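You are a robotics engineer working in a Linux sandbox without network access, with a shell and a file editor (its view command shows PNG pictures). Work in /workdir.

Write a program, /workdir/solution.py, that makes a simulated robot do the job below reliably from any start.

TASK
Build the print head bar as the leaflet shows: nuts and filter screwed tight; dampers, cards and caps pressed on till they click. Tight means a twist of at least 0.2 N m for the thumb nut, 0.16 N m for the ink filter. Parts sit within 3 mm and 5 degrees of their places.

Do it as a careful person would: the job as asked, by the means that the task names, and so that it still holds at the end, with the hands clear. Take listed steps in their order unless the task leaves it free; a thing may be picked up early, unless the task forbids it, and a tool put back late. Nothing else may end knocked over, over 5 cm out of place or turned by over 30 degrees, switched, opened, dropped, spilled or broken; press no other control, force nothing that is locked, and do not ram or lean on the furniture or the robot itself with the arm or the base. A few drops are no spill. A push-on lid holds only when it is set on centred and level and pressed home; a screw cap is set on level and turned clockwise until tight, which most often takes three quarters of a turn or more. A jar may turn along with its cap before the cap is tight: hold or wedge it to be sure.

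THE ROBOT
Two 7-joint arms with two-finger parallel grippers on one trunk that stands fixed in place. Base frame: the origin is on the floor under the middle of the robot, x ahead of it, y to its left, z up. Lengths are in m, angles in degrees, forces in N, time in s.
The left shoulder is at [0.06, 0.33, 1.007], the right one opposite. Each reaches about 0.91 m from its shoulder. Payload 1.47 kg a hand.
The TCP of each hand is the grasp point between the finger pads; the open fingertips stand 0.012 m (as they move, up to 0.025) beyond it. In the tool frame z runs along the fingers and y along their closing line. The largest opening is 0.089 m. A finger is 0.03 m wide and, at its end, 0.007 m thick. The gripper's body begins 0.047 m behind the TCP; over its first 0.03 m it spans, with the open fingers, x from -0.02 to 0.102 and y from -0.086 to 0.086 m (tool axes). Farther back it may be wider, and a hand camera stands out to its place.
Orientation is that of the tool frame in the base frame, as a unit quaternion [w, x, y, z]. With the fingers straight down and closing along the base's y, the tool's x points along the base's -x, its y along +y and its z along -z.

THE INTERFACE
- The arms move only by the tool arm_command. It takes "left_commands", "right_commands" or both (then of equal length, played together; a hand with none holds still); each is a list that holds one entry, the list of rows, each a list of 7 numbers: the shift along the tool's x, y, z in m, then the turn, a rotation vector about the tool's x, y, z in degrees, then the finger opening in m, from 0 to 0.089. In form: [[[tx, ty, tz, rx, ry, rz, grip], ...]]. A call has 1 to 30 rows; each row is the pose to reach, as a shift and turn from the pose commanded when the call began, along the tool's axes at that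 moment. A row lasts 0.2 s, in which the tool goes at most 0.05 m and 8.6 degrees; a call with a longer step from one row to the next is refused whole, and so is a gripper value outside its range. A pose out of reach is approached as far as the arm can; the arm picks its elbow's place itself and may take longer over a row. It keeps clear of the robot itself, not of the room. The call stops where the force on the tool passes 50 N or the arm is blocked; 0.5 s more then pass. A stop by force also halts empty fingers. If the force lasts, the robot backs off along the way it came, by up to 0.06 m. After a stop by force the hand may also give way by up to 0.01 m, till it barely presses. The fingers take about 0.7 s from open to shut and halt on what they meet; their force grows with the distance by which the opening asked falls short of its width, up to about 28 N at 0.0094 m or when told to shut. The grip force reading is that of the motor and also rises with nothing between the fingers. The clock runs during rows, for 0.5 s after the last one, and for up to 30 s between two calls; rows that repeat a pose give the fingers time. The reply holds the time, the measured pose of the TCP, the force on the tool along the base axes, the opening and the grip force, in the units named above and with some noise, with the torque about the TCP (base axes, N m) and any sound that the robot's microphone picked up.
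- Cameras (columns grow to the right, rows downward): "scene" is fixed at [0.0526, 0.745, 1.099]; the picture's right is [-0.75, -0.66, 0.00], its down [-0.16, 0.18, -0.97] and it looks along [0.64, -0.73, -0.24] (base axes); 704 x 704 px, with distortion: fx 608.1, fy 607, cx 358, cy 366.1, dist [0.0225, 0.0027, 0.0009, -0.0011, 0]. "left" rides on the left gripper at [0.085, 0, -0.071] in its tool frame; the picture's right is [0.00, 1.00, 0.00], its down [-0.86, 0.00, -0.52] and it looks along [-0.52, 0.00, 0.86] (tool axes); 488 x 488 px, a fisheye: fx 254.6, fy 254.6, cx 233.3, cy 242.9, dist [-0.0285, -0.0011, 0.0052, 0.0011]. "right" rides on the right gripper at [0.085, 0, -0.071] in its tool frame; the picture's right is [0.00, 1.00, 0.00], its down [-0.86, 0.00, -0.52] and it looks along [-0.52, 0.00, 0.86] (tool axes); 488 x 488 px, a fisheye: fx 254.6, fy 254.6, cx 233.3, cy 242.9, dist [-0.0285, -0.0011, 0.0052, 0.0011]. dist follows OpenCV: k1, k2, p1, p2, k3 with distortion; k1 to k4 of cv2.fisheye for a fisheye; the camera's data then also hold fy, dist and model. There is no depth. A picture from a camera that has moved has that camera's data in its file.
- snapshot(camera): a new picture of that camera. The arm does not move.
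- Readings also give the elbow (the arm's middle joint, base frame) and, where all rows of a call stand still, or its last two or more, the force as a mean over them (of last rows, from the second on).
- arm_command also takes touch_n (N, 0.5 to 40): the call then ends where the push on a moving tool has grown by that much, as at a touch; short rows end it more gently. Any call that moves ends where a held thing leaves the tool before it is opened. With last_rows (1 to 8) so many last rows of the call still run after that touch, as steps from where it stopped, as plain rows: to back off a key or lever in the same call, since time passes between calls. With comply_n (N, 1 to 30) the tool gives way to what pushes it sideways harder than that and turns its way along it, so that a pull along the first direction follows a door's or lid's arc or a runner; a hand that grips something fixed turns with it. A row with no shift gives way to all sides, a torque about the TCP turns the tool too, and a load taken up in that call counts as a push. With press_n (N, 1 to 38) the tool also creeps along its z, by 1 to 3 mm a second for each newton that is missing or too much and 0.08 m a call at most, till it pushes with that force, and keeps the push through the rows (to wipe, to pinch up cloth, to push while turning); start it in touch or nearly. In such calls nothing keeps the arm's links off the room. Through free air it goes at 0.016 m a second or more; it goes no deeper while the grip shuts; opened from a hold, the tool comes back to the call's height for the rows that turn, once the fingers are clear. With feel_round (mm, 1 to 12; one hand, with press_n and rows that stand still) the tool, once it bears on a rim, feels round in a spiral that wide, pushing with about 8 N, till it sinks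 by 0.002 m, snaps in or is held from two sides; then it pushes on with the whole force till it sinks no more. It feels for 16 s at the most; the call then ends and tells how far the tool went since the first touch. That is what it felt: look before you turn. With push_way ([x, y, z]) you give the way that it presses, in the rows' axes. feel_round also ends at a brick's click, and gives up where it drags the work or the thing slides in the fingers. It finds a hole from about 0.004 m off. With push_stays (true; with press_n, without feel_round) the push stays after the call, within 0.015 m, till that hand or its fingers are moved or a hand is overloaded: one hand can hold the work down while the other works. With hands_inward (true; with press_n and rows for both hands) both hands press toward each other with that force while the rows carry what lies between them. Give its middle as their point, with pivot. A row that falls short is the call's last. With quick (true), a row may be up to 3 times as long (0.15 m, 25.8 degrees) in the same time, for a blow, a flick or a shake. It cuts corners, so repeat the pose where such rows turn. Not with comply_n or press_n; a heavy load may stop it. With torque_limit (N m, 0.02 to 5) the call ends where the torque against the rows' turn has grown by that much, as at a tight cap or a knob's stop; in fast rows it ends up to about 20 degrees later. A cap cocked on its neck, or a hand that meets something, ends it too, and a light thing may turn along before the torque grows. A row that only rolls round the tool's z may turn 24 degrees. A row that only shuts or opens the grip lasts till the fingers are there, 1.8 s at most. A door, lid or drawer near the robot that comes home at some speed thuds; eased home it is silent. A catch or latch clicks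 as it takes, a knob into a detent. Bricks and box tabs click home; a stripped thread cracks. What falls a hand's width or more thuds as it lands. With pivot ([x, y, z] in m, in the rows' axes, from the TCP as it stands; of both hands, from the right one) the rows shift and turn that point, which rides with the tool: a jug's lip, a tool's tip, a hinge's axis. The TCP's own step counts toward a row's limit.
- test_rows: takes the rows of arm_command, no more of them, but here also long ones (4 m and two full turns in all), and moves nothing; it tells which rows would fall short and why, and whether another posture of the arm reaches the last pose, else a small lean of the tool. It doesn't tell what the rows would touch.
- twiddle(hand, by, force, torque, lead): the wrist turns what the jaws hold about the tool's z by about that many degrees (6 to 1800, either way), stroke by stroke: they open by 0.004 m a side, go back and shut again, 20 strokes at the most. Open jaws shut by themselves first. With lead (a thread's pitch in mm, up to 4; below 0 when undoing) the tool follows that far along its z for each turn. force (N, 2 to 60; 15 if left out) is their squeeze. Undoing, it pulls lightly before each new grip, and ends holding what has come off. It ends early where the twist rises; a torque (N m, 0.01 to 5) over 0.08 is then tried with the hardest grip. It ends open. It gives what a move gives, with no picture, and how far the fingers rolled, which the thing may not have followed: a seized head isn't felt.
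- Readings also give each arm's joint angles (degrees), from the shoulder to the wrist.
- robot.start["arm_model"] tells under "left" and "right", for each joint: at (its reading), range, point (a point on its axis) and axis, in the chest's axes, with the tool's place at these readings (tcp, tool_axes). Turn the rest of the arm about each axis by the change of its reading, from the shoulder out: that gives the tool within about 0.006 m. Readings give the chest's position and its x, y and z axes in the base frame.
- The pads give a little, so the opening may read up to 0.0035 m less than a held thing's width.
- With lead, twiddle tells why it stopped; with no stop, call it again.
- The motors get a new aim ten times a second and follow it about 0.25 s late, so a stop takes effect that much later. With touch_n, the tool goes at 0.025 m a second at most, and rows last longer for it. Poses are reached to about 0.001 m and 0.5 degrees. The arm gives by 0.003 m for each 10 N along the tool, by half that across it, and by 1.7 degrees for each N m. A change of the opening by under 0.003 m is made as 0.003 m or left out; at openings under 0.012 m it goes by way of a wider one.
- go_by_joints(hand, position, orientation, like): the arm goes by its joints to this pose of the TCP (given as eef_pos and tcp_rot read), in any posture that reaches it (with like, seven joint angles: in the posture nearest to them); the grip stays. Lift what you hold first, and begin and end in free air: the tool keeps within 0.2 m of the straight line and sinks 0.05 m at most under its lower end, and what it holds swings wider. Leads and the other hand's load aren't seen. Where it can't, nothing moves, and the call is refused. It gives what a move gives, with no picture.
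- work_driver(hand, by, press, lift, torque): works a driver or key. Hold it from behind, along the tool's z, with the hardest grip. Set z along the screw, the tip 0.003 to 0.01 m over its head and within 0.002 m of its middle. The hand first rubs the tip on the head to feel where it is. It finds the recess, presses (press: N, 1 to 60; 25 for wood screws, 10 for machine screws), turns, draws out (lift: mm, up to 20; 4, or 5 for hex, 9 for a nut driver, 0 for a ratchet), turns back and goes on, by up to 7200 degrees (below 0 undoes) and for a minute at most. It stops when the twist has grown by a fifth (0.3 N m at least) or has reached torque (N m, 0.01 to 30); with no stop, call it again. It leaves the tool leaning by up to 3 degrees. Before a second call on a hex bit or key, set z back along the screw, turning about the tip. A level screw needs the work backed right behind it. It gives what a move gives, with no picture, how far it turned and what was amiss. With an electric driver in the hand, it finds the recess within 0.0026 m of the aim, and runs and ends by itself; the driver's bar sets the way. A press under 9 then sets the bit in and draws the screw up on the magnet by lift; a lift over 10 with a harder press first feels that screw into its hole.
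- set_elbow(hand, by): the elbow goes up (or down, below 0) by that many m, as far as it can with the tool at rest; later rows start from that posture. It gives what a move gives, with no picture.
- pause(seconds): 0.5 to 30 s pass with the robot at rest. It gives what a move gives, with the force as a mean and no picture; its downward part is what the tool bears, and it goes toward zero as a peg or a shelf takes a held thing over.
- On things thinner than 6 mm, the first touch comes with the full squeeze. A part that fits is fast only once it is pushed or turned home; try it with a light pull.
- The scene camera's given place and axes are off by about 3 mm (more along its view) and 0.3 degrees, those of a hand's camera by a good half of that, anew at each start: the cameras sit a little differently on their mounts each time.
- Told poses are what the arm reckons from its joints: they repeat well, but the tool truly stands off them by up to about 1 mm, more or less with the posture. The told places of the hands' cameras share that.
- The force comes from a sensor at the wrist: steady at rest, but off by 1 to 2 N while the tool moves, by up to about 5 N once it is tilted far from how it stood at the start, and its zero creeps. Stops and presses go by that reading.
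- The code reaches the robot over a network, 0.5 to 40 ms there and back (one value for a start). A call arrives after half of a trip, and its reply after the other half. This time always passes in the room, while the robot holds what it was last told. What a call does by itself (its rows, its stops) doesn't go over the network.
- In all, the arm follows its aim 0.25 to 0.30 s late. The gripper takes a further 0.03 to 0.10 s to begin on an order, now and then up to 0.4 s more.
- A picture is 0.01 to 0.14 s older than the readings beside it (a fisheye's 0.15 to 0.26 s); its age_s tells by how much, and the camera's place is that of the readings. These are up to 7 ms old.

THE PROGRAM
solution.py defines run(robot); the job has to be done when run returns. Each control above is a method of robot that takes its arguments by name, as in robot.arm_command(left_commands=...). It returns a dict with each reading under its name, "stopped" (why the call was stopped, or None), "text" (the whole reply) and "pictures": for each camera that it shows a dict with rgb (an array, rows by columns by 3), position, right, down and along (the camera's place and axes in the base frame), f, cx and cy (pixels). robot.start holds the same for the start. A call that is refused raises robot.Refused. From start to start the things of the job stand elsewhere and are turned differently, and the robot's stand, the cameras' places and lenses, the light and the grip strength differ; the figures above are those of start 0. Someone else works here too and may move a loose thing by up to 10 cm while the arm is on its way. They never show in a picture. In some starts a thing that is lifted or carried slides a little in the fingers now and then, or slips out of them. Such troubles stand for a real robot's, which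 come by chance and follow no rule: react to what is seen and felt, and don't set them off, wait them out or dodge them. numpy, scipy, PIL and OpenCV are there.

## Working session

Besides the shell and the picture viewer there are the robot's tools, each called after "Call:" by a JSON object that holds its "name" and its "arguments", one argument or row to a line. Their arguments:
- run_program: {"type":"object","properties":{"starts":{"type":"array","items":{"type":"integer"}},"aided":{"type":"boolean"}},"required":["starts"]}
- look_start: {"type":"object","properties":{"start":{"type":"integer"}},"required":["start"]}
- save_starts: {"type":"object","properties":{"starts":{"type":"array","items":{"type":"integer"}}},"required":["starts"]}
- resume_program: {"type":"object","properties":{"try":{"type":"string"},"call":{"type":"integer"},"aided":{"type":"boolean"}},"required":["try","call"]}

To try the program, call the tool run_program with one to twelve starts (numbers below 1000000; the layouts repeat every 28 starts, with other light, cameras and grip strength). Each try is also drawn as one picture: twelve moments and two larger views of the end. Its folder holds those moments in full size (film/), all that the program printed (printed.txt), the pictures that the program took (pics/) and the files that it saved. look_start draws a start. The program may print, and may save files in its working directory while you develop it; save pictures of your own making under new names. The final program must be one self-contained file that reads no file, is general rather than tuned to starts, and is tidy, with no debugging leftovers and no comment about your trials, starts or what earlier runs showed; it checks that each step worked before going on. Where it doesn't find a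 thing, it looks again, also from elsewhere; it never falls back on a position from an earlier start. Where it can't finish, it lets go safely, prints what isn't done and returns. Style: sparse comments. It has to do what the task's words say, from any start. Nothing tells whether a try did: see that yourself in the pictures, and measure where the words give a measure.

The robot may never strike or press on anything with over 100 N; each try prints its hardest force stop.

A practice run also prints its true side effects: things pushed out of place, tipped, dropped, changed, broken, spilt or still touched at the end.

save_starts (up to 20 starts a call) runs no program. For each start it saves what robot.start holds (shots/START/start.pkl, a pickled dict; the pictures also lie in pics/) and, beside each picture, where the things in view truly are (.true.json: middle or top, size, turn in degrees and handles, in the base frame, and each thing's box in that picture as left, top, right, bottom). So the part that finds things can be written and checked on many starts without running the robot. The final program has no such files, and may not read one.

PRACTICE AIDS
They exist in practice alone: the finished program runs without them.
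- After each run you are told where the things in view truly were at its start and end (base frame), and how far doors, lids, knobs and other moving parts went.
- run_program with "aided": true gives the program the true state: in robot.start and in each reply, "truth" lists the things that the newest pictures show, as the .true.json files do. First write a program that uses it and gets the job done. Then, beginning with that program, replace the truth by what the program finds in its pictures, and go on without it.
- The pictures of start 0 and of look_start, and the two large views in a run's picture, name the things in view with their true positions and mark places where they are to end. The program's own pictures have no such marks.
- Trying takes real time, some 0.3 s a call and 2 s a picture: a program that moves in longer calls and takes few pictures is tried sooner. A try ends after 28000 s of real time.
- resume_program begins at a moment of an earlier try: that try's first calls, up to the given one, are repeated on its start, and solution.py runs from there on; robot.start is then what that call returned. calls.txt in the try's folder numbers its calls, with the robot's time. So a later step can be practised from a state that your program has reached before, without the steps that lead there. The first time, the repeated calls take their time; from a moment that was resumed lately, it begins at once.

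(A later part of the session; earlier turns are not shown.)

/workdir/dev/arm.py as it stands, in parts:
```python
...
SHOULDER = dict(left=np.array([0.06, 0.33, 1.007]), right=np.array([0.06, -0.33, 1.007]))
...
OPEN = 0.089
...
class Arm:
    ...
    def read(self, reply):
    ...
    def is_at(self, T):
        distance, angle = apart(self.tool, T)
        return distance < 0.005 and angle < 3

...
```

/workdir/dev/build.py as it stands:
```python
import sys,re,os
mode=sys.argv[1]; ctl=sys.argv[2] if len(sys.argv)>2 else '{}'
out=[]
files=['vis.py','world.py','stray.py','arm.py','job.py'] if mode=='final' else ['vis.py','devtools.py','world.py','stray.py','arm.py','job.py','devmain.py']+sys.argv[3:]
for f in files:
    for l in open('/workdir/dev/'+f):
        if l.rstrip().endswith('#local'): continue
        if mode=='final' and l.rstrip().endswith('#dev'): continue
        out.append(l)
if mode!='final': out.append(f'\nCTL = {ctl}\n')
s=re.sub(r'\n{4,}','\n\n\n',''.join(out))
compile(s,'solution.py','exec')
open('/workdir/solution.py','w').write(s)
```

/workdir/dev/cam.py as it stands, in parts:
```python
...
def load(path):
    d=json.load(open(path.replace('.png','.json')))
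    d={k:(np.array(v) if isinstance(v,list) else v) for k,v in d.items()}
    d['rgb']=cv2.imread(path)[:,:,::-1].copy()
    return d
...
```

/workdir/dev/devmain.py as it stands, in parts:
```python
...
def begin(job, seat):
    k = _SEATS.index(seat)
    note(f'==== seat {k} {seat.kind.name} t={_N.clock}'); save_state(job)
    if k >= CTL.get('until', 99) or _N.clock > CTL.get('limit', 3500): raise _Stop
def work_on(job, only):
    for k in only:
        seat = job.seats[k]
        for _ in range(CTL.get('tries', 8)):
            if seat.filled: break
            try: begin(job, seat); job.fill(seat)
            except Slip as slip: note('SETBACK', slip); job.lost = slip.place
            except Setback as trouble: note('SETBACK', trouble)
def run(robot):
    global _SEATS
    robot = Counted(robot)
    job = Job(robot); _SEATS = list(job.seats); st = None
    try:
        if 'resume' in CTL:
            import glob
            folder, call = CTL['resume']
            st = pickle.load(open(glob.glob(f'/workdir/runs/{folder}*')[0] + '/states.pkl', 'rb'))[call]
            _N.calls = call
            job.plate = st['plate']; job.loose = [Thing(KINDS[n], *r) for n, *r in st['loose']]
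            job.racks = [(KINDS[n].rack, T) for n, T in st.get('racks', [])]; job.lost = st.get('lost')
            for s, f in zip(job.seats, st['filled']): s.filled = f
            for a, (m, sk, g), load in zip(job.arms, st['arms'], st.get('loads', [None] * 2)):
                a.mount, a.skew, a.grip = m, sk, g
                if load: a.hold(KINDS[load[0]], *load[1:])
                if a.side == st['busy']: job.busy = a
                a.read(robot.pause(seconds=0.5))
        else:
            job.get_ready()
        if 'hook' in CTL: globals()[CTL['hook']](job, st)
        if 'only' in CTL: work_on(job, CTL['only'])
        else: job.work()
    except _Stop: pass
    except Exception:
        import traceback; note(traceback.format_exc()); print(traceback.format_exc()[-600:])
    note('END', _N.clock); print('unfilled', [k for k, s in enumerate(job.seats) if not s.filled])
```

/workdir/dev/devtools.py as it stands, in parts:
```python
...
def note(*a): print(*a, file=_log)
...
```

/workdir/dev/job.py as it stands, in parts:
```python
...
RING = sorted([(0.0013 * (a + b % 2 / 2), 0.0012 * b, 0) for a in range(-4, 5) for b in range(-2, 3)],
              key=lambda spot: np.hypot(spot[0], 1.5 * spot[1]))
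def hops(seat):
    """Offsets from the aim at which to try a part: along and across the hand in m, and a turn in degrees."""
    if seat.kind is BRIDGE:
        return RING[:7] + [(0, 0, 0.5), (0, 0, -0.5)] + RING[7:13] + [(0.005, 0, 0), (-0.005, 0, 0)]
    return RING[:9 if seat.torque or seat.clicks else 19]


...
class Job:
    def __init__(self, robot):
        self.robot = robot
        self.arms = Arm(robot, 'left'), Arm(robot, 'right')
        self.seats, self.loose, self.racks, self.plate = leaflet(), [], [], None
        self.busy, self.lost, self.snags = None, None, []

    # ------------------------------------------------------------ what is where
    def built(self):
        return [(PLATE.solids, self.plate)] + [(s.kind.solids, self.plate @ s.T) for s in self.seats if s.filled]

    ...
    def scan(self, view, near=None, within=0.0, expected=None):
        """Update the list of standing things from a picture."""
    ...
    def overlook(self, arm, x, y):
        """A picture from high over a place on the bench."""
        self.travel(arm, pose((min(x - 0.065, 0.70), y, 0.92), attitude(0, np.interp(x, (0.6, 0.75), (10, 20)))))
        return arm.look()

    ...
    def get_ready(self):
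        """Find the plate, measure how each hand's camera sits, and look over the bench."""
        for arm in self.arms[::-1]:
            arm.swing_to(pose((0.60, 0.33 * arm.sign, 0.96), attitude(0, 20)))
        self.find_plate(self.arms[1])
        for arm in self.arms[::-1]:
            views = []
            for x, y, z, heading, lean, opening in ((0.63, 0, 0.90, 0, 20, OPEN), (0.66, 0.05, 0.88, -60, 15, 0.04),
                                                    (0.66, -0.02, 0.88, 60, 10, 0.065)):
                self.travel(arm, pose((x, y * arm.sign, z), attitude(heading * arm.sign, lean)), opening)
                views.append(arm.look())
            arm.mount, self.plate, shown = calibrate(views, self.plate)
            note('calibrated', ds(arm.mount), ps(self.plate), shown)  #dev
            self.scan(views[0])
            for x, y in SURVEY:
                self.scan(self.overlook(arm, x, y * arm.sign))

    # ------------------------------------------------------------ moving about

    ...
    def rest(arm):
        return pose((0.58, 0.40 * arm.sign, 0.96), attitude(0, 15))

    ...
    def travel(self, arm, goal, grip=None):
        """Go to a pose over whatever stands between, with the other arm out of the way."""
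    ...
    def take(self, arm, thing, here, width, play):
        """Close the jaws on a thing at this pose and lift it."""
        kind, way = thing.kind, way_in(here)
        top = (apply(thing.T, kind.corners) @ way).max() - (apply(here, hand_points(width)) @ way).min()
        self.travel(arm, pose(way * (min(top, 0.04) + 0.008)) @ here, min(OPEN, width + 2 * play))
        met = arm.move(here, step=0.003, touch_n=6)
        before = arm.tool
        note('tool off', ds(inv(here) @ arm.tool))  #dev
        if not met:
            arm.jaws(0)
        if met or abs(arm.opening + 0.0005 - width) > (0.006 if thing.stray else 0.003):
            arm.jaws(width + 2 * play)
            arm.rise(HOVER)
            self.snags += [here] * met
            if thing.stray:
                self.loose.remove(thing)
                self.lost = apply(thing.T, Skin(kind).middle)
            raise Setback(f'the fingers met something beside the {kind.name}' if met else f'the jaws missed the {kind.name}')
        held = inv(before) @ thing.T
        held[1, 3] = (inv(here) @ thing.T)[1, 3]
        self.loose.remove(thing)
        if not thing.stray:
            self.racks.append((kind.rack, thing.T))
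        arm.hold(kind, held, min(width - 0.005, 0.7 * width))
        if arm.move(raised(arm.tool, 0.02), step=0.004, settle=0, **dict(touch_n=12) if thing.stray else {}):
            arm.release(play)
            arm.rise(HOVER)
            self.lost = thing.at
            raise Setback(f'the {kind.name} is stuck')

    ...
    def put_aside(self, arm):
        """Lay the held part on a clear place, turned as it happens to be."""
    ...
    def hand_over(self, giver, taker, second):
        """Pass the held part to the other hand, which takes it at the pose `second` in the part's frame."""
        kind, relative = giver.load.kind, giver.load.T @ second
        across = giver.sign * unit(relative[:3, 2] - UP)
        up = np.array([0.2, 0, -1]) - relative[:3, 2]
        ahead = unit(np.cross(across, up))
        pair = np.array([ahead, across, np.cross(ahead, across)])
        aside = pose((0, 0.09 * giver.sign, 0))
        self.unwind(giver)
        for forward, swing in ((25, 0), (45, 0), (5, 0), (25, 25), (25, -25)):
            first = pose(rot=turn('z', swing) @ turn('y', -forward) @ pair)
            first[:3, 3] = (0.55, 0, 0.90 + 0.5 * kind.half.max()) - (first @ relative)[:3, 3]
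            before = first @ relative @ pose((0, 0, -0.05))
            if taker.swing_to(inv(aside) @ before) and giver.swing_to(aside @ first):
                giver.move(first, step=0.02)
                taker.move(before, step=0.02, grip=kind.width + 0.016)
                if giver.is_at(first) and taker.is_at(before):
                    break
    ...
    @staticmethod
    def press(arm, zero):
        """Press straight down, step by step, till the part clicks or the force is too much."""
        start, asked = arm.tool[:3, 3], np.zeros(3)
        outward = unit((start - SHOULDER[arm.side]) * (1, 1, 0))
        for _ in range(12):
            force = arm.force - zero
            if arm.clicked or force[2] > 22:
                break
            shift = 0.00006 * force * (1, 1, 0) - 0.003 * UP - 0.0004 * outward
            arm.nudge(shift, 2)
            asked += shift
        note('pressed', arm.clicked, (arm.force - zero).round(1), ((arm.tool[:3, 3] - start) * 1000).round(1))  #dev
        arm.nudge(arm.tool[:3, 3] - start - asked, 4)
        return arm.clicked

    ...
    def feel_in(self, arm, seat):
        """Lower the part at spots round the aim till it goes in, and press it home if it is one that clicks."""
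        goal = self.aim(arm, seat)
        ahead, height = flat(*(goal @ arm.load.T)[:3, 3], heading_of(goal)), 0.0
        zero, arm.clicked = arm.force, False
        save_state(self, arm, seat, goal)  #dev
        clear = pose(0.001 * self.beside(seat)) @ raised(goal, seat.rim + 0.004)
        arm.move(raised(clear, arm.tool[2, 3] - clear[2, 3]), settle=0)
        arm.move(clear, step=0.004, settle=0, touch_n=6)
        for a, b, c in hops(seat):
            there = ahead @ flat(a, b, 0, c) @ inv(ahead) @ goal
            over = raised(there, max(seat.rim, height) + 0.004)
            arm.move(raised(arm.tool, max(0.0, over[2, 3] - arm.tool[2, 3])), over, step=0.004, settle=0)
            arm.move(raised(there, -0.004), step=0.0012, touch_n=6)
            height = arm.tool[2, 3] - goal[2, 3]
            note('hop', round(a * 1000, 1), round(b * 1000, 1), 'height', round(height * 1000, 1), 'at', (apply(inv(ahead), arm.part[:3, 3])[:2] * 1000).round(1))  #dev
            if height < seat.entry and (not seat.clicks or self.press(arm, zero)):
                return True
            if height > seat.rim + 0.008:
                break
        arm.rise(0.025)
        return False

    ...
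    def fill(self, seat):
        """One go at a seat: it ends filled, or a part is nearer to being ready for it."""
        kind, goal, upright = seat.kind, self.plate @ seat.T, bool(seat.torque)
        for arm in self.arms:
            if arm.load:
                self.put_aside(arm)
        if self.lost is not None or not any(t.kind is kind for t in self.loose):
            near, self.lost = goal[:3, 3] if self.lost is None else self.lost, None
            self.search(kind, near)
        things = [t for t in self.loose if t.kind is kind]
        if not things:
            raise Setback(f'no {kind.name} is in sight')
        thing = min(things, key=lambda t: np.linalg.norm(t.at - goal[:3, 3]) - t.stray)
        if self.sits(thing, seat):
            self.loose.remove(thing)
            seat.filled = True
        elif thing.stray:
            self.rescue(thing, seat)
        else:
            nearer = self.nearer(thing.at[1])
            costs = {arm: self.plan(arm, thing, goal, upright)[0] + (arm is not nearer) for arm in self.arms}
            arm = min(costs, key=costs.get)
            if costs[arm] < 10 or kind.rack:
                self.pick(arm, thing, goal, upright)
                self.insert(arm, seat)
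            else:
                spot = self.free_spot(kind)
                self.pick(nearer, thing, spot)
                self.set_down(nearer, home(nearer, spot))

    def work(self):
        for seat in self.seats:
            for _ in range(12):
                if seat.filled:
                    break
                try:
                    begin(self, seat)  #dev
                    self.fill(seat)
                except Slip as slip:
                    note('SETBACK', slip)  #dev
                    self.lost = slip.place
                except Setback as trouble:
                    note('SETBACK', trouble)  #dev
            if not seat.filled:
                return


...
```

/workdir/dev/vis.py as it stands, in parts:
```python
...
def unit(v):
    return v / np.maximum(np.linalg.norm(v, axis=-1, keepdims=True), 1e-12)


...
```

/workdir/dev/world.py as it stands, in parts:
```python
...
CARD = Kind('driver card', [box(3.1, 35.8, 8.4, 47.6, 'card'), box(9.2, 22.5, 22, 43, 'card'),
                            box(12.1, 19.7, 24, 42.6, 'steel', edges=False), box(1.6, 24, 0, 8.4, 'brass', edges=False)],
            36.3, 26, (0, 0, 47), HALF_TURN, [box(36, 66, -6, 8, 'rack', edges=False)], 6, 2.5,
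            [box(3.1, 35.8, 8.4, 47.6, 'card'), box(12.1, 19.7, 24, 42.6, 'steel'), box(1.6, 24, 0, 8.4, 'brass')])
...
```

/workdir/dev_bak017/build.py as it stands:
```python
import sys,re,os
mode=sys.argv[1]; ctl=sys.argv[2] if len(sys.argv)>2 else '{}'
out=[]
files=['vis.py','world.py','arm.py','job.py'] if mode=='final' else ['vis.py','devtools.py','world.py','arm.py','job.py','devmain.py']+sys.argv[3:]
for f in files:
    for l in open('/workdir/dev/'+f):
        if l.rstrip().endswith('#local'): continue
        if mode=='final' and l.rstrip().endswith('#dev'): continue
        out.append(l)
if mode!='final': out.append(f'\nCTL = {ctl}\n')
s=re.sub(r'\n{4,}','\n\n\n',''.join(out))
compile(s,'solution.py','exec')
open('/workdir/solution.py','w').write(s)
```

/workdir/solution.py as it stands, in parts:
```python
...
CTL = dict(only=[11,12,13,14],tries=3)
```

```bash
cd /workdir/dev; python3 - <<'E'
import re
s=open('job.py').read()
s=s.replace("""    return RING[:9 if seat.torque or seat.clicks else 19]
""","""    if seat.kind is CARD:
        return [RING[0], (0, -0.0012, 0), (0, 0.0012, 0), *RING[1:7]]
    return RING[:9 if seat.torque or seat.clicks else 19]
""")
s=s.replace("""    def press(arm, zero):
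        \"\"\"Press straight down, step by step, till the part clicks or the force is too much.\"\"\"
        start, asked = arm.tool[:3, 3], np.zeros(3)
        outward = unit((start - SHOULDER[arm.side]) * (1, 1, 0))
        for _ in range(12):
            force = arm.force - zero
            if arm.clicked or force[2] > 22:
""","""    def press(arm, zero):
        \"\"\"Press straight down, step by step, till the part clicks or the force is too much.\"\"\"
        start, asked = arm.tool[:3, 3], np.zeros(3)
        outward = unit((start - SHOULDER[arm.side]) * (1, 1, 0))
        for _ in range(12):
            force = arm.force - zero
            on_rim = arm.load.kind is CARD and start[2] - arm.tool[2, 3] < 0.0008
            if arm.clicked or force[2] > (11.5 if on_rim else 22):
""")
s=s.replace("""            if height > seat.rim + 0.008:
""","""            if not -0.002 < height < seat.rim + 0.008:
""")
s=s.replace("((25, 0), (45, 0), (5, 0), (25, 25), (25, -25))","((5, 0), (25, 0), (-10, 0), (45, 0), (10, 25), (10, -25))")
i=s.index("    def work(self):")
s=s[:i]+'''    def persist(self, step, done, tries):
        """Repeat a step till `done()` holds; tells whether it does."""
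        for _ in range(tries):
            if done():
                break
            try:
                step()
            except (Setback, self.robot.Refused) as trouble:
                note('SETBACK', trouble)  #dev
                print('Setback:', trouble)
                self.lost = getattr(trouble, 'place', self.lost)
        return done()

    def clear_off(self, arm):
        if arm.load:
            self.put_aside(arm)
        self.travel(arm, self.rest(arm), OPEN)

    def work(self):
        if self.persist(self.get_ready, lambda: self.ready, 3):
            for seat in self.seats:
                if not self.persist(lambda: self.fill(seat), lambda: seat.filled, 12):
                    break
        for arm in sorted(self.arms, key=lambda arm: arm is not self.busy):
            self.persist(lambda: self.clear_off(arm), lambda: not arm.load and arm.is_at(self.rest(arm)), 3)
        left = [seat.kind.name for seat in self.seats if not seat.filled]
        print('Not fitted: ' + ', '.join(left) if left else 'The print head bar is built.')


def run(robot):
    Job(robot).work()
'''
s=s.replace("""        self.busy, self.lost, self.snags = None, None, []
""","""        self.busy, self.lost, self.snags, self.ready = None, None, [], False
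""")
s=s.replace("""                self.scan(self.overlook(arm, x, y * arm.sign))
""","""                self.scan(self.overlook(arm, x, y * arm.sign))
        self.ready = True
""")
s=s.replace("""        kind, goal, upright = seat.kind, self.plate @ seat.T, bool(seat.torque)
        for arm in self.arms:
            if arm.load:""","""        begin(self, seat)  #dev
        kind, goal, upright = seat.kind, self.plate @ seat.T, bool(seat.torque)
        for arm in self.arms:
            if arm.load:""")
open('job.py','w').write(s)
s=open('devmain.py').read()
s=s.replace("""        for _ in range(CTL.get('tries', 8)):
            if seat.filled: break
            try: begin(job, seat); job.fill(seat)
            except Slip as slip: note('SETBACK', slip); job.lost = slip.place
            except Setback as trouble: note('SETBACK', trouble)
""","""        job.persist(lambda: job.fill(seat), lambda: seat.filled, CTL.get('tries', 8))
""")
s=s.replace("""                a.read(robot.pause(seconds=0.5))
        else:
            job.get_ready()""","""                a.read(robot.pause(seconds=0.5))
            job.ready = True
        else:
            job.get_ready()""")
open('devmain.py','w').write(s)
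E
python3 build.py dev "dict()"
```

```text
(no output)
```

Call:
{"name": "run_program", "arguments": {
  "starts": [13,14,15,16,17,18]
}}

```text
start 13: the program ran to its end; ended at 224 s after 118 calls; force stops 0; side effects: hb bridge is still touched; picture: runs/019_start13/film.png
truly, at the start (base frame, m): print head middle [0.741, 0.43, 0.768], turned -98.0 degrees; print head middle [0.731, 0.364, 0.768], turned -98.0 degrees; print head middle [0.721, 0.299, 0.768], turned -98.0 degrees; print head middle [0.712, 0.234, 0.768], turned -98.0 degrees; clamp bridge middle [0.549, 0.063, 0.757], turned -87.0 degrees; ink heater middle [0.555, -0.3, 0.768], turned -105.0 degrees; level sensor middle [0.54, -0.354, 0.766], turned -105.0 degrees; ink damper middle [0.645, 0.372, 0.752], turned -59.0 degrees; ink damper middle [0.596, 0.326, 0.752], turned -62.0 degrees; ink damper middle [0.714, 0.169, 0.752], turned -61.0 degrees; ink damper middle [0.629, 0.169, 0.752], turned -84.0 degrees; thumb nut middle [0.537, 0.36, 0.755], turned -115.0 degrees; thumb nut middle [0.558, 0.242, 0.755], turned -99.0 degrees; driver card middle [0.716, -0.2, 0.77], turned -68.0 degrees; driver card middle [0.734, -0.245, 0.77], turned -68.0 degrees; driver card middle [0.752, -0.289, 0.77], turned -68.0 degrees
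truly, at the end (base frame, m): print head middle [0.673, 0.021, 0.776], turned -90.0 degrees; print head middle [0.673, -0.066, 0.776], turned -90.0 degrees; print head middle [0.708, 0.066, 0.776], turned -90.0 degrees; print head middle [0.708, -0.023, 0.776], turned -90.0 degrees; clamp bridge middle [0.55, 0.063, 0.777], turned -87.0 degrees; ink heater middle [0.555, -0.3, 0.768], turned -105.0 degrees; level sensor middle [0.54, -0.354, 0.766], turned -105.0 degrees; ink damper middle [0.645, 0.372, 0.752], turned -59.0 degrees; ink damper middle [0.596, 0.326, 0.752], turned -62.0 degrees; ink damper middle [0.714, 0.169, 0.752], turned -61.0 degrees; ink damper middle [0.629, 0.169, 0.752], turned -84.0 degrees; thumb nut middle [0.537, 0.36, 0.755], turned -115.0 degrees; thumb nut middle [0.558, 0.242, 0.755], turned -99.0 degrees; driver card middle [0.716, -0.2, 0.77], turned -68.0 degrees; driver card middle [0.734, -0.245, 0.77], turned -68.0 degrees; driver card middle [0.752, -0.289, 0.77], turned -68.0 degrees
Setback: the print head is not where it was
008)))
    ~~~~~~~~~~~^^^^^^^^^^^^^^^^^^^^^^^^^^^^^^^^^^^^^^^^^^^^^^^^^^^^^^^^^^^^^^^^^^^^^^^^^^^
  File "solution.py", line 1105, in travel
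    corners = apply(T, np.vstack([s.corners for s in solids]))
                       ~~~~~~~~~^^^^^^^^^^^^^^^^^^^^^^^^^^^^^
    return _nx.concatenate(arrs, 0, dtype=dtype, casting=casting)
           ~~~~~~~~~~~~~~~^^^^^^^^^^^^^^^^^^^^^^^^^^^^^^^^^^^^^^^
ValueError: need at least one array to concatenate

unfilled [4, 5, 6, 7, 8, 9, 10, 11, 12, 13, 14, 15, 16, 17, 18, 19]

start 14: the program ran to its end; ended at 187 s after 104 calls; force stops 0; side effects: hb bridge is still touched; picture: runs/019_start14/film.png
truly, at the start (base frame, m): print head middle [0.768, 0.428, 0.768], turned -89.0 degrees; print head middle [0.769, 0.362, 0.768], turned -89.0 degrees; print head middle [0.77, 0.296, 0.768], turned -89.0 degrees; print head middle [0.772, 0.23, 0.768], turned -89.0 degrees; clamp bridge middle [0.53, 0.059, 0.757], turned -81.0 degrees; ink heater middle [0.565, -0.236, 0.768], turned -80.0 degrees; level sensor middle [0.575, -0.291, 0.766], turned -80.0 degrees; ink damper middle [0.701, 0.437, 0.752], turned -64.0 degrees; ink damper middle [0.628, 0.344, 0.752], turned -65.0 degrees; ink damper middle [0.653, 0.264, 0.752], turned -93.0 degrees; ink damper middle [0.682, 0.193, 0.752], turned -100.0 degrees; thumb nut middle [0.534, 0.314, 0.755], turned -123.0 degrees; thumb nut middle [0.539, 0.249, 0.755], turned -97.0 degrees; driver card middle [0.734, -0.19, 0.77], turned -62.0 degrees; driver card middle [0.757, -0.232, 0.77], turned -62.0 degrees; driver card middle [0.779, -0.275, 0.77], turned -62.0 degrees
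truly, at the end (base frame, m): print head middle [0.672, 0.021, 0.776], turned -90.0 degrees; print head middle [0.673, -0.066, 0.776], turned -90.0 degrees; print head middle [0.708, 0.065, 0.776], turned -90.0 degrees; print head middle [0.707, -0.022, 0.776], turned -89.0 degrees; clamp bridge middle [0.53, 0.058, 0.777], turned -81.0 degrees; ink heater middle [0.565, -0.236, 0.768], turned -80.0 degrees; level sensor middle [0.575, -0.291, 0.766], turned -80.0 degrees; ink damper middle [0.701, 0.437, 0.752], turned -64.0 degrees; ink damper middle [0.628, 0.344, 0.752], turned -65.0 degrees; ink damper middle [0.653, 0.264, 0.752], turned -93.0 degrees; ink damper middle [0.682, 0.193, 0.752], turned -100.0 degrees; thumb nut middle [0.534, 0.314, 0.755], turned -123.0 degrees; thumb nut middle [0.539, 0.249, 0.755], turned -97.0 degrees; driver card middle [0.734, -0.19, 0.77], turned -62.0 degrees; driver card middle [0.757, -0.232, 0.77], turned -62.0 degrees; driver card middle [0.779, -0.275, 0.77], turned -62.0 degrees
008)))
    ~~~~~~~~~~~^^^^^^^^^^^^^^^^^^^^^^^^^^^^^^^^^^^^^^^^^^^^^^^^^^^^^^^^^^^^^^^^^^^^^^^^^^^
  File "solution.py", line 1105, in travel
    corners = apply(T, np.vstack([s.corners for s in solids]))
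                       ~~~~~~~~~^^^^^^^^^^^^^^^^^^^^^^^^^^^^^
    return _nx.concatenate(arrs, 0, dtype=dtype, casting=casting)
           ~~~~~~~~~~~~~~~^^^^^^^^^^^^^^^^^^^^^^^^^^^^^^^^^^^^^^^
ValueError: need at least one array to concatenate

unfilled [4, 5, 6, 7, 8, 9, 10, 11, 12, 13, 14, 15, 16, 17, 18, 19]

start 15: the program ran to its end; ended at 191 s after 105 calls; force stops 0; side effects: hb bridge is still touched; picture: runs/019_start15/film.png
truly, at the start (base frame, m): print head middle [0.791, 0.365, 0.768], turned -116.0 degrees; print head middle [0.762, 0.306, 0.768], turned -116.0 degrees; print head middle [0.733, 0.246, 0.768], turned -116.0 degrees; print head middle [0.705, 0.187, 0.768], turned -116.0 degrees; clamp bridge middle [0.58, 0.037, 0.757], turned -92.0 degrees; ink heater middle [0.539, -0.227, 0.768], turned -81.0 degrees; level sensor middle [0.548, -0.282, 0.766], turned -81.0 degrees; ink damper middle [0.537, 0.352, 0.752], turned -60.0 degrees; ink damper middle [0.629, 0.354, 0.752], turned -70.0 degrees; ink damper middle [0.595, 0.192, 0.752], turned -114.0 degrees; ink damper middle [0.547, 0.235, 0.752], turned -100.0 degrees; thumb nut middle [0.575, 0.302, 0.755], turned -119.0 degrees; thumb nut middle [0.513, 0.193, 0.755], turned -90.0 degrees; driver card middle [0.777, -0.22, 0.77], turned -104.0 degrees; driver card middle [0.765, -0.267, 0.77], turned -104.0 degrees; driver card middle [0.754, -0.314, 0.77], turned -104.0 degrees
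truly, at the end (base frame, m): print head middle [0.673, 0.021, 0.776], turned -90.0 degrees; print head middle [0.673, -0.066, 0.776], turned -90.0 degrees; print head middle [0.708, 0.066, 0.776], turned -89.0 degrees; print head middle [0.708, -0.022, 0.776], turned -90.0 degrees; clamp bridge middle [0.581, 0.036, 0.777], turned -92.0 degrees; ink heater middle [0.539, -0.227, 0.768], turned -81.0 degrees; level sensor middle [0.548, -0.282, 0.766], turned -81.0 degrees; ink damper middle [0.537, 0.352, 0.752], turned -60.0 degrees; ink damper middle [0.629, 0.354, 0.752], turned -70.0 degrees; ink damper middle [0.595, 0.192, 0.752], turned -114.0 degrees; ink damper middle [0.547, 0.235, 0.752], turned -100.0 degrees; thumb nut middle [0.575, 0.302, 0.755], turned -119.0 degrees; thumb nut middle [0.513, 0.193, 0.755], turned -90.0 degrees; driver card middle [0.777, -0.22, 0.77], turned -104.0 degrees; driver card middle [0.765, -0.267, 0.77], turned -104.0 degrees; driver card middle [0.754, -0.314, 0.77], turned -104.0 degrees
008)))
    ~~~~~~~~~~~^^^^^^^^^^^^^^^^^^^^^^^^^^^^^^^^^^^^^^^^^^^^^^^^^^^^^^^^^^^^^^^^^^^^^^^^^^^
  File "solution.py", line 1105, in travel
    corners = apply(T, np.vstack([s.corners for s in solids]))
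                       ~~~~~~~~~^^^^^^^^^^^^^^^^^^^^^^^^^^^^^
    return _nx.concatenate(arrs, 0, dtype=dtype, casting=casting)
           ~~~~~~~~~~~~~~~^^^^^^^^^^^^^^^^^^^^^^^^^^^^^^^^^^^^^^^
ValueError: need at least one array to concatenate

unfilled [4, 5, 6, 7, 8, 9, 10, 11, 12, 13, 14, 15, 16, 17, 18, 19]

start 16: the program ran to its end; ended at 218 s after 123 calls; force stops 0; side effects: hb bridge is still touched; picture: runs/019_start16/film.png
truly, at the start (base frame, m): print head middle [0.774, 0.379, 0.768], turned -87.0 degrees; print head middle [0.778, 0.313, 0.768], turned -87.0 degrees; print head middle [0.782, 0.247, 0.768], turned -87.0 degrees; print head middle [0.786, 0.181, 0.768], turned -87.0 degrees; clamp bridge middle [0.562, 0.098, 0.757], turned -76.0 degrees; ink heater middle [0.581, -0.312, 0.768], turned -91.0 degrees; level sensor middle [0.58, -0.368, 0.766], turned -91.0 degrees; ink damper middle [0.534, 0.316, 0.752], turned -125.0 degrees; ink damper middle [0.536, 0.257, 0.752], turned -96.0 degrees; ink damper middle [0.639, 0.319, 0.752], turned -92.0 degrees; ink damper middle [0.663, 0.164, 0.752], turned -112.0 degrees; thumb nut middle [0.578, 0.374, 0.755], turned -96.0 degrees; thumb nut middle [0.583, 0.287, 0.755], turned -63.0 degrees; driver card middle [0.737, -0.245, 0.77], turned -97.0 degrees; driver card middle [0.731, -0.293, 0.77], turned -97.0 degrees; driver card middle [0.726, -0.34, 0.77], turned -97.0 degrees
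truly, at the end (base frame, m): print head middle [0.673, 0.021, 0.776], turned -90.0 degrees; print head middle [0.672, -0.066, 0.776], turned -90.0 degrees; print head middle [0.708, 0.066, 0.776], turned -90.0 degrees; print head middle [0.708, -0.022, 0.776], turned -90.0 degrees; clamp bridge middle [0.562, 0.098, 0.776], turned -77.0 degrees; ink heater middle [0.581, -0.312, 0.768], turned -91.0 degrees; level sensor middle [0.58, -0.368, 0.766], turned -91.0 degrees; ink damper middle [0.534, 0.316, 0.752], turned -125.0 degrees; ink damper middle [0.536, 0.257, 0.752], turned -96.0 degrees; ink damper middle [0.639, 0.319, 0.752], turned -92.0 degrees; ink damper middle [0.663, 0.164, 0.752], turned -112.0 degrees; thumb nut middle [0.578, 0.374, 0.755], turned -96.0 degrees; thumb nut middle [0.583, 0.287, 0.755], turned -63.0 degrees; driver card middle [0.737, -0.245, 0.77], turned -97.0 degrees; driver card middle [0.731, -0.293, 0.77], turned -97.0 degrees; driver card middle [0.726, -0.34, 0.77], turned -97.0 degrees
Setback: the fingers met something beside the print head
Setback: the jaws missed the print head
008)))
    ~~~~~~~~~~~^^^^^^^^^^^^^^^^^^^^^^^^^^^^^^^^^^^^^^^^^^^^^^^^^^^^^^^^^^^^^^^^^^^^^^^^^^^
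  File "solution.py", line 1105, in travel
    corners = apply(T, np.vstack([s.corners for s in solids]))
                       ~~~~~~~~~^^^^^^^^^^^^^^^^^^^^^^^^^^^^^
    return _nx.concatenate(arrs, 0, dtype=dtype, casting=casting)
           ~~~~~~~~~~~~~~~^^^^^^^^^^^^^^^^^^^^^^^^^^^^^^^^^^^^^^^
ValueError: need at least one array to concatenate

unfilled [4, 5, 6, 7, 8, 9, 10, 11, 12, 13, 14, 15, 16, 17, 18, 19]

start 17: the program ran to its end; ended at 188 s after 104 calls; force stops 0; side effects: hb bridge is still touched; picture: runs/019_start17/film.png
truly, at the start (base frame, m): print head middle [0.7, 0.379, 0.768], turned -68.0 degrees; print head middle [0.725, 0.318, 0.768], turned -68.0 degrees; print head middle [0.749, 0.256, 0.768], turned -68.0 degrees; print head middle [0.773, 0.195, 0.768], turned -68.0 degrees; clamp bridge middle [0.574, 0.013, 0.757], turned -84.0 degrees; ink heater middle [0.594, -0.297, 0.768], turned -89.0 degrees; level sensor middle [0.595, -0.353, 0.766], turned -89.0 degrees; ink damper middle [0.611, 0.424, 0.752], turned -128.0 degrees; ink damper middle [0.612, 0.361, 0.752], turned -95.0 degrees; ink damper middle [0.592, 0.277, 0.752], turned -126.0 degrees; ink damper middle [0.592, 0.171, 0.752], turned -118.0 degrees; thumb nut middle [0.531, 0.345, 0.755], turned -64.0 degrees; thumb nut middle [0.534, 0.257, 0.755], turned -129.0 degrees; driver card middle [0.798, -0.238, 0.77], turned -104.0 degrees; driver card middle [0.786, -0.284, 0.77], turned -104.0 degrees; driver card middle [0.774, -0.331, 0.77], turned -104.0 degrees
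truly, at the end (base frame, m): print head middle [0.672, 0.021, 0.776], turned -90.0 degrees; print head middle [0.672, -0.066, 0.776], turned -90.0 degrees; print head middle [0.707, 0.066, 0.776], turned -90.0 degrees; print head middle [0.708, -0.022, 0.776], turned -90.0 degrees; clamp bridge middle [0.575, 0.013, 0.777], turned -84.0 degrees; ink heater middle [0.594, -0.297, 0.768], turned -89.0 degrees; level sensor middle [0.595, -0.353, 0.766], turned -89.0 degrees; ink damper middle [0.611, 0.424, 0.752], turned -128.0 degrees; ink damper middle [0.612, 0.361, 0.752], turned -95.0 degrees; ink damper middle [0.592, 0.277, 0.752], turned -126.0 degrees; ink damper middle [0.592, 0.171, 0.752], turned -118.0 degrees; thumb nut middle [0.531, 0.345, 0.755], turned -64.0 degrees; thumb nut middle [0.534, 0.257, 0.755], turned -129.0 degrees; driver card middle [0.798, -0.238, 0.77], turned -104.0 degrees; driver card middle [0.786, -0.284, 0.77], turned -104.0 degrees; driver card middle [0.774, -0.331, 0.77], turned -104.0 degrees
008)))
    ~~~~~~~~~~~^^^^^^^^^^^^^^^^^^^^^^^^^^^^^^^^^^^^^^^^^^^^^^^^^^^^^^^^^^^^^^^^^^^^^^^^^^^
  File "solution.py", line 1105, in travel
    corners = apply(T, np.vstack([s.corners for s in solids]))
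                       ~~~~~~~~~^^^^^^^^^^^^^^^^^^^^^^^^^^^^^
    return _nx.concatenate(arrs, 0, dtype=dtype, casting=casting)
           ~~~~~~~~~~~~~~~^^^^^^^^^^^^^^^^^^^^^^^^^^^^^^^^^^^^^^^
ValueError: need at least one array to concatenate

unfilled [4, 5, 6, 7, 8, 9, 10, 11, 12, 13, 14, 15, 16, 17, 18, 19]

start 18: the program ran to its end; ended at 191 s after 104 calls; force stops 0; side effects: hb bridge is still touched; picture: runs/019_start18/film.png
truly, at the start (base frame, m): print head middle [0.751, 0.388, 0.768], turned -84.0 degrees; print head middle [0.757, 0.323, 0.768], turned -84.0 degrees; print head middle [0.764, 0.257, 0.768], turned -84.0 degrees; print head middle [0.771, 0.191, 0.768], turned -84.0 degrees; clamp bridge middle [0.556, 0.077, 0.757], turned -93.0 degrees; ink heater middle [0.534, -0.238, 0.768], turned -61.0 degrees; level sensor middle [0.56, -0.287, 0.766], turned -61.0 degrees; ink damper middle [0.639, 0.4, 0.752], turned -107.0 degrees; ink damper middle [0.689, 0.273, 0.752], turned -80.0 degrees; ink damper middle [0.642, 0.161, 0.752], turned -59.0 degrees; ink damper middle [0.694, 0.233, 0.752], turned -111.0 degrees; thumb nut middle [0.574, 0.384, 0.755], turned -115.0 degrees; thumb nut middle [0.518, 0.29, 0.755], turned -99.0 degrees; driver card middle [0.697, -0.216, 0.77], turned -82.0 degrees; driver card middle [0.704, -0.264, 0.77], turned -82.0 degrees; driver card middle [0.711, -0.311, 0.77], turned -82.0 degrees
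truly, at the end (base frame, m): print head middle [0.672, 0.022, 0.776], turned -90.0 degrees; print head middle [0.673, -0.067, 0.776], turned -90.0 degrees; print head middle [0.708, 0.066, 0.776], turned -90.0 degrees; print head middle [0.707, -0.022, 0.776], turned -90.0 degrees; clamp bridge middle [0.556, 0.077, 0.777], turned -94.0 degrees; ink heater middle [0.534, -0.238, 0.768], turned -61.0 degrees; level sensor middle [0.56, -0.287, 0.766], turned -61.0 degrees; ink damper middle [0.639, 0.4, 0.752], turned -107.0 degrees; ink damper middle [0.689, 0.273, 0.752], turned -80.0 degrees; ink damper middle [0.642, 0.161, 0.752], turned -59.0 degrees; ink damper middle [0.694, 0.233, 0.752], turned -111.0 degrees; thumb nut middle [0.574, 0.384, 0.755], turned -115.0 degrees; thumb nut middle [0.518, 0.29, 0.755], turned -99.0 degrees; driver card middle [0.697, -0.216, 0.77], turned -82.0 degrees; driver card middle [0.704, -0.264, 0.77], turned -82.0 degrees; driver card middle [0.711, -0.311, 0.77], turned -82.0 degrees
008)))
    ~~~~~~~~~~~^^^^^^^^^^^^^^^^^^^^^^^^^^^^^^^^^^^^^^^^^^^^^^^^^^^^^^^^^^^^^^^^^^^^^^^^^^^
  File "solution.py", line 1105, in travel
    corners = apply(T, np.vstack([s.corners for s in solids]))
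                       ~~~~~~~~~^^^^^^^^^^^^^^^^^^^^^^^^^^^^^
    return _nx.concatenate(arrs, 0, dtype=dtype, casting=casting)
           ~~~~~~~~~~~~~~~^^^^^^^^^^^^^^^^^^^^^^^^^^^^^^^^^^^^^^^
ValueError: need at least one array to concatenate

unfilled [4, 5, 6, 7, 8, 9, 10, 11, 12, 13, 14, 15, 16, 17, 18, 19]
```

```bash
cd /workdir/dev; python3 - <<'E'
s=open('job.py').read()
s=s.replace("""        if not thing.stray:
            self.racks.append((kind.rack, thing.T))""","""        if kind.rack and not thing.stray:
            self.racks.append((kind.rack, thing.T))""")
open('job.py','w').write(s)
E
cat sm.py | head -40; python3 sm.py 019 | cut -c1-210
```

```text
# sm.py RUN [seatfrom seatto]: one line per seat attempt
import sys,glob,re
for d in sorted(glob.glob(f'/workdir/runs/{sys.argv[1]}*')):
    print('#',d.split('/')[-1]); line=''; call=0; side=''; out=[]
    for l in open(d+'/log.txt'):
        m=re.match(r'    \[(\d+)\]( t=\S+ (.))?',l)
        if m:
            call=int(m[1]); side=m[3] or side
            if 'thud' in l: line+=' THUD'
            if 'out of reach' in l and 'REACH' not in line: line+=' REACH'
            if 'fingers rolled' in l: line+=' tw'+re.search(r'rolled: (\S+)\.0',l)[1]+('T' if 'rose to the torque' in l else '')
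            continue
        if l.startswith('===='):
            out.append(line); w=l.split(); line=f'{w[2]:>2} {w[-2][:4]} c{call}'
        elif l.startswith('hop'): line+=' '+l.split()[4]
        elif l.startswith('plan'): w=l.split(); line=re.sub(r' P\S*$','',line)+f' P{w[1]}/{w[2]}/{float(w[3])*1000:.0f}'
        elif l.startswith('pressed'): w=re.findall(r'-?\d+\.\d*',l); line+=f" {'snap' if 'True' in l else 'NOSNAP'}{float(w[2]):.0f}N"
        elif l.startswith('final height'): line+=f' {side}={l.split()[-1]}'
        elif l.startswith('SETBACK'): line+=f' [{l[8:].strip()} c{call}]'
        elif l.startswith('Traceback'): line+=' CRASH'
        elif l.startswith('! '): line+=' {'+l[2:].strip()+'}'
    out.append(line)
    lo,hi=(int(sys.argv[2]),int(sys.argv[3])) if len(sys.argv)>2 else (0,99)
    print('\n'.join(o[:260] for o in out if o.strip() and (not o.split()[0].isdigit() or lo<=int(o.split()[0])<=hi)))
# 019_start13
 0 head c25 P1.32/10/0 -0.0 l=-0.0
 1 head c43 P1.23/0/0 0.0 l=0.0
 2 head c62 P0.0/0/0 [the print head is not where it was c66]
 2 head c66 {study print head at 0.466,-0.165 pics 18: [386. -81. 756.] [ 0.36 -0.75  0.55] q0.08 [0.11 0.55]} P1.57/10/0 -0.3 l=-0.3
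 3 head c91 P0.0/0/0 -0.5 l=-0.5
 4 brid c110 P0.2/10/0 CRASH
# 019_start14
 0 head c25 P1.38/10/0 1.4 l=1.4
 1 head c43 P1.9/5/0 0.4 l=0.4
 2 head c61 P2.03/10/0 0.3 l=0.3
 3 head c79 P0.1/5/0 0.6 l=0.6
 4 brid c97 P0.1/5/0 CRASH
# 019_start15
 0 head c25 P2.14/10/0 1.7 l=1.7
 1 head c43 P2.0/0/0 1.0 l=1.0
 2 head c61 P2.1/10/0 0.9 l=0.9
 3 head c79 P0.2/10/0 1.0 l=1.0
 4 brid c98 P0.1/5/0 CRASH
# 019_start16
 0 head c25 P0.86/10/0 0.5 l=0.5
 1 head c43 P1.37/5/0 0.3 l=0.3
 2 head c61 P1.28/10/0 [the fingers met something beside the print head c68]
 2 head c68 P2.32/35/0 [the jaws missed the print head c76]
 2 head c76 P1.3/35/0 14.8 2.0 l=2.0
 3 head c97 P0.1/5/0 0.3 l=0.3
 4 brid c116 P0.2/10/0 CRASH
# 019_start17
 0 head c25 P1.35/10/0 1.5 l=1.5
 1 head c43 P1.96/0/0 1.9 l=1.9
 2 head c61 P2.09/10/0 1.4 l=1.4
 3 head c79 P0.0/0/0 1.4 l=1.4
 4 brid c97 P0.1/5/0 CRASH
# 019_start18
 0 head c25 P1.58/10/0 1.2 l=1.2
 1 head c43 P1.54/5/0 1.0 l=1.0
 2 head c61 P2.1/10/0 0.7 l=0.7
 3 head c79 P0.0/0/0 0.4 l=0.4
 4 brid c97 P0.2/10/0 CRASH
```

```bash
cd /workdir/dev; cat lg.sh sh.py | head -40; sh lg.sh 019_start13 60 76 260; sh lg.sh 019_start16 61 90 230
```

```text
#!/bin/bash
# lg.sh RUN FROM TO : calls FROM..TO of the log, shortened
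awk -v a=$2 -v b=$3 '/^    \[/{n=substr($1,2)+0} n>=a&&n<=b' /workdir/runs/$1*/log.txt | sed -E 's/ j=\[[^]]*\]//; s/the commanded pose[^|]*//g; s/  +/ /g; s/stopped in (row [0-9]+) \([a-z]+ hand\): /\1 /g; s/the force on the tool changed by as much as was asked/TOUCH/g; s/([0-9]\.[0-9]{2})[0-9]+/\1/g' | cut -c1-${4:-300}
# sh.py RUN cols scale n[:tagindex] ... : pictures with the marked fits
from t1 import *
import sys
K={k.name:k for k in PARTS+(PLATE,)}
run,cols,S=sys.argv[1],int(sys.argv[2]),float(sys.argv[3]); G=run_views(run); ims=[]
crop=None
for a in sys.argv[4:]:
    if ',' in a: crop=tuple(map(int,a.split(','))); continue
    v=G(int(a.rstrip('-'))); items=[]
    for tag,kw in ([] if a.endswith('-') else v.info.get('marks',[])):
        B=[(K[n].solids,T) for n,T in kw['things']]
        for i,b in enumerate(B): items.append((Outline(v,*b,[v.hand]+B[:i]+B[i+1:]),b[1]))
    s=int(np.ceil(S)); im=overlay(v,items,s,crop or (0,0,488,400),'',gamma=.65)
    ims.append(lab(cv2.resize(im,None,fx=S/s,fy=S/s,interpolation=cv2.INTER_AREA),f"{a} call {v.info['call']}"))
mont(ims,cols)
 [60] t=119.6 l p=[707.9 65.9 801.9] F=[ 0. -0.1 0.1] M=[0.01, 0.01, 0.0] w=52.1 g=0.1 
 [61] t=121.4 l p=[708.1 67.1 833.4] F=[-0.2 -0.2 -0.2] M=[0.04, -0.02, 0.0] w=52.1 g=0.1 
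 [62] picture 16
seated [ 0.33 -0.12 -0.12] [0. 0. 0.] 0.89 0.72
==== seat 2 print head t=121.4
 STATE 62
plan 0.0 0 0 [ 466.4 -165.5 793.4] yaw 90.0 tilt 0.0 -90 0.36
 [63] t=122.6 l p=[707.7 66.9 835.5] F=[-0.1 0. -0.3] M=[0.0, 0.0, 0.0] w=52.1 g=0.0 
 [64] t=125.6 l p=[582. 400.9 960.1] F=[-0.2 -0.1 -0.4] M=[0.01, -0.04, 0.01] w=52.1 g=0.1 
 [65] t=128.8 r p=[ 465.8 -165.1 844.5] F=[0.1 0.2 0. ] M=[-0.02, 0.01, 0.0] w=53.5 g=0.0 
 [66] picture 17
 scan: red cap [ 519.7 -178.8] 0 q0.95; ink filter [ 570.2 -109.3] 0 q0.91
SETBACK the print head is not where it was
==== seat 2 print head t=128.8
 STATE 66
 [67] t=134.5 r p=[ 466.4 -164.6 885.3] F=[-0.2 0.1 0. ] M=[-0.01, -0.03, 0.0] w=88.5 g=0.1 
 [68] picture 18
 [69] t=137.3 r p=[ 460.8 -165.1 885.2] F=[ 0.2 0. -0.1] M=[0.0, 0.02, 0.0] w=88.5 g=0.1 
 [70] picture 19
 [71] t=140.2 r p=[ 466.1 -165.7 884.7] F=[0. 0.2 0. ] M=[-0.02, -0.01, 0.0] w=88.5 g=0.0 
 [72] picture 20
! study print head at 0.46,-0.16 pics 18: [386. -81. 756.] [ 0.36 -0.75 0.55] q0.08 [0.11 0.55]
 scan: red cap [ 521.1 -177.6] -0 q1.00; ink filter [ 571.3 -108. ] 0 q0.97; ink heater [ 555.3 -299.9] 0 q0.95; level sensor [ 541. -353.1] -0 q0.91; driver card [ 714.8 -199.9] 25 q0.83; driver card [ 732.9 -244.2] 21 q0.73
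plan 0.47 10 0 [726.8 365. 793. ] yaw 171.9 tilt 10.0 -8 0.55
 [73] t=148.1 r p=[ 579.4 -401.2 960.5] F=[-0.1 0. -0.1] M=[0.01, -0.02, 0.0] w=88.5 g=0.0 
 [74] t=149.8 l p=[729.5 364.4 845.4] F=[-0.1 0.1 -0.3] M=[-0.02, -0.03, -0.01] w=55.2 g=0.1 
 [75] picture 21
 scan: print head [731.1 364.9] -9 q0.94; print head [740.5 430.3] -8 q0.82; ink damper [645.9 372.1] -0 q0.79
plan 1.57 10 0 [727.1 365.5 793. ] yaw 171.4 tilt 10.0 -9 0.55
 [76] t=151.4 l p=[727.8 365.2 836.5] F=[ 0. -0.1 0. ] M=[0.01, 0.0, 0.01] w=55.2 g=0.1 
 [61] picture 16
seated [ 0.12 -0.12 -0.38] [0. 0. 0.] 1.0 0.84
==== seat 2 print head t=115.7
 STATE 61
plan 1.47 10 0 [775. 312.9 793. ] yaw -176.8 tilt 10.0 3 0.59
 [62] t=118.3 l p=[777.3 313.7 845.3] F=[ 0.3 -0.2 0.1] M=[0.04, 0.04, -0.01] w=55.0 g=0.1 
 [63] picture 17
 scan: print head [778.8 315. ] 3 q0.90; print head [775. 381.2] 3 q0.88
plan 1.28 10 0 [774.8 314.8 793. ] yaw -176.6 tilt 10.0 3 0.59
 [64] t=119.9 l p=[774.9 313.9 835.5] F=[ 0.2 -0.2 -0.1] M=[0.03, 0.03, 0.0] w=55.0 g=0.0 
 [65] t=121.2 l p=[774.6 314.5 823.3] F=[ 0.3 -0.3 -0.1] M=[0.03, 0.04, 0.0] w=55.0 g=0.0 
 [66] t=124.3 l p=[775.9 315.1 798.2] F=[-0.1 -0.2 0.5] M=[0.08, 0.02, 0.0] w=55.0 g=0.3 row 12 TOUCH; 
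tool off [ 2.02 -0.29 -4.88] [ 0.2 0.3 -0.1]
 [67] t=125.0 l p=[775.9 315. 798.2] F=[-0.1 -0.2 0.3] M=[0.05, 0.0, 0.0] w=55.0 g=0.5 
 [68] t=126.8 l p=[775.7 314.8 838.1] F=[ 0.2 -0.2 -0.3] M=[0.03, 0.02, 0.0] w=55.0 g=0.1 
SETBACK the fingers met something beside the print head
==== seat 2 print head t=126.8
 STATE 68
plan 1.76 35 0 [765.6 314.2 789.3] yaw -176.6 tilt 35.0 3 0.50
 [69] t=128.8 l p=[675. 308.7 845.1] F=[-0.1 -0.3 -0.5] M=[0.02, -0.06, 0.02] w=55.0 g=0.0 
 [70] picture 18
 scan: print head [779.6 311.7] 3 q0.99; print head [776.2 377.4] 3 q0.99
plan 2.32 35 0 [766.5 310.9 789.3] yaw -176.8 tilt 35.0 3 0.50
 [71] t=130.8 l p=[766.5 311.3 837. ] F=[ 0.2 -0.3 -0.2] M=[0.03, 0.01, 0.01] w=55.0 g=0.1 
 [72] t=132.2 l p=[767. 310.8 825.9] F=[ 0.2 -0.5 -0.2] M=[0.05, 0.02, 0.04] w=55.0 g=0.1 
 [73] t=135.6 l p=[766. 311.2 789.2] F=[ 0.1 -0.1 -0.1] M=[0.0, 0.01, 0.02] w=55.0 g=0.1 
tool off [-0.4 -0.31 -0.23] [ 0.2 -0. -0.1]
 [74] t=137.0 l p=[766.1 311.1 789.4] F=[0. 0.3 0. ] M=[0.0, 0.01, 0.01] w=51.8 g=27.3 
 [75] t=138.3 l p=[766.1 311.1 789.4] F=[ 0.2 -0.1 0.1] M=[0.02, 0.03, 0.01] w=53.8 g=0.1 
 [76] t=140.2 l p=[765.5 311.2 829.1] F=[ 0.4 -0.4 -0.1] M=[0.03, 0.04, 0.02] w=53.8 g=0.2 
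SETBACK the jaws missed the print head
==== seat 2 print head t=140.2
 STATE 76
plan 2.32 35 0 [766.5 310.9 789.3] yaw -176.8 tilt 35.0 3 0.50
 [77] t=141.4 l p=[765.6 310.9 837.4] F=[ 0.5 -0.5 0.2] M=[0.05, 0.09, 0.04] w=53.8 g=0.1 
 [78] t=142.8 l p=[676.7 306.2 845.4] F=[ 0.5 -0.5 0. ] M=[0.05, 0.07, 0.04] w=53.8 g=0.1 
 [79] picture 19
 scan: print head [776. 377.5] 3 q1.00; print head [779.8 310.8] 3 q1.00
plan 1.3 35 0 [766.7 310.1 789.3] yaw -176.7 tilt 35.0 3 0.50
 [80] t=144.8 l p=[766.4 309.5 837.6] F=[ 0.1 -0.2 -0.2] M=[0.03, 0.0, 0.01] w=53.8 g=0.0 
 [81] t=146.1 l p=[767.2 310.1 825.1] F=[ 0.4 -0.4 0.4] M=[0.04, 0.08, 0.04] w=53.8 g=0.1 
 [82] t=149.3 l p=[766.9 310. 790.1] F=[0.2 0.3 0.3] M=[0.04, 0.03, 0.02] w=53.8 g=0.2 
tool off [ 0.66 0.05 -0.58] [-0.3 -0. 0. ]
 [83] t=150.7 l p=[766.3 310.7 792.1] F=[-1.6 1.8 3.6] M=[0.2, 0.15, 0.1] w=46.1 g=27.9 
 [84] t=152.5 l p=[766.7 309.5 810.2] F=[ 0.5 -0.4 -0.7] M=[0.04, 0.04, 0.03] w=46.1 g=27.3 
 [85] t=153.6 l p=[766.4 310. 854.3] F=[ 0.5 -0.5 -0.7] M=[0.06, 0.07, 0.05] w=46.1 g=27.4 
 [86] t=157.7 l p=[658.8 -65.3 856.5] F=[ 0.5 -0.9 -0.8] M=[0.11, 0.07, 0.07] w=46.1 g=27.2 
 [87] t=159.9 l p=[659.4 -65.9 822.7] F=[ 0.2 -0.5 -0.5] M=[0.06, 0.04, 0.05] w=46.1 g=27.5 
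 [88] picture 20
plate [ 1.16 -0.58 0.18] [ 0. -0. -0.] 0.90
 STATE 88
 [89] t=160.8 l p=[660.9 -65.3 822.7] F=[ 0.1 0.1 -0.4] M=[-0.02, 0.03, -0.01] w=46.1 g=27.3 
 [90] t=161.7 l p=[659.4 -66.4 815. ] F=[ 0.1 -0.2 -0.7] M=[0.02, 0.02, 0.02] w=46.1 g=27.2 
```

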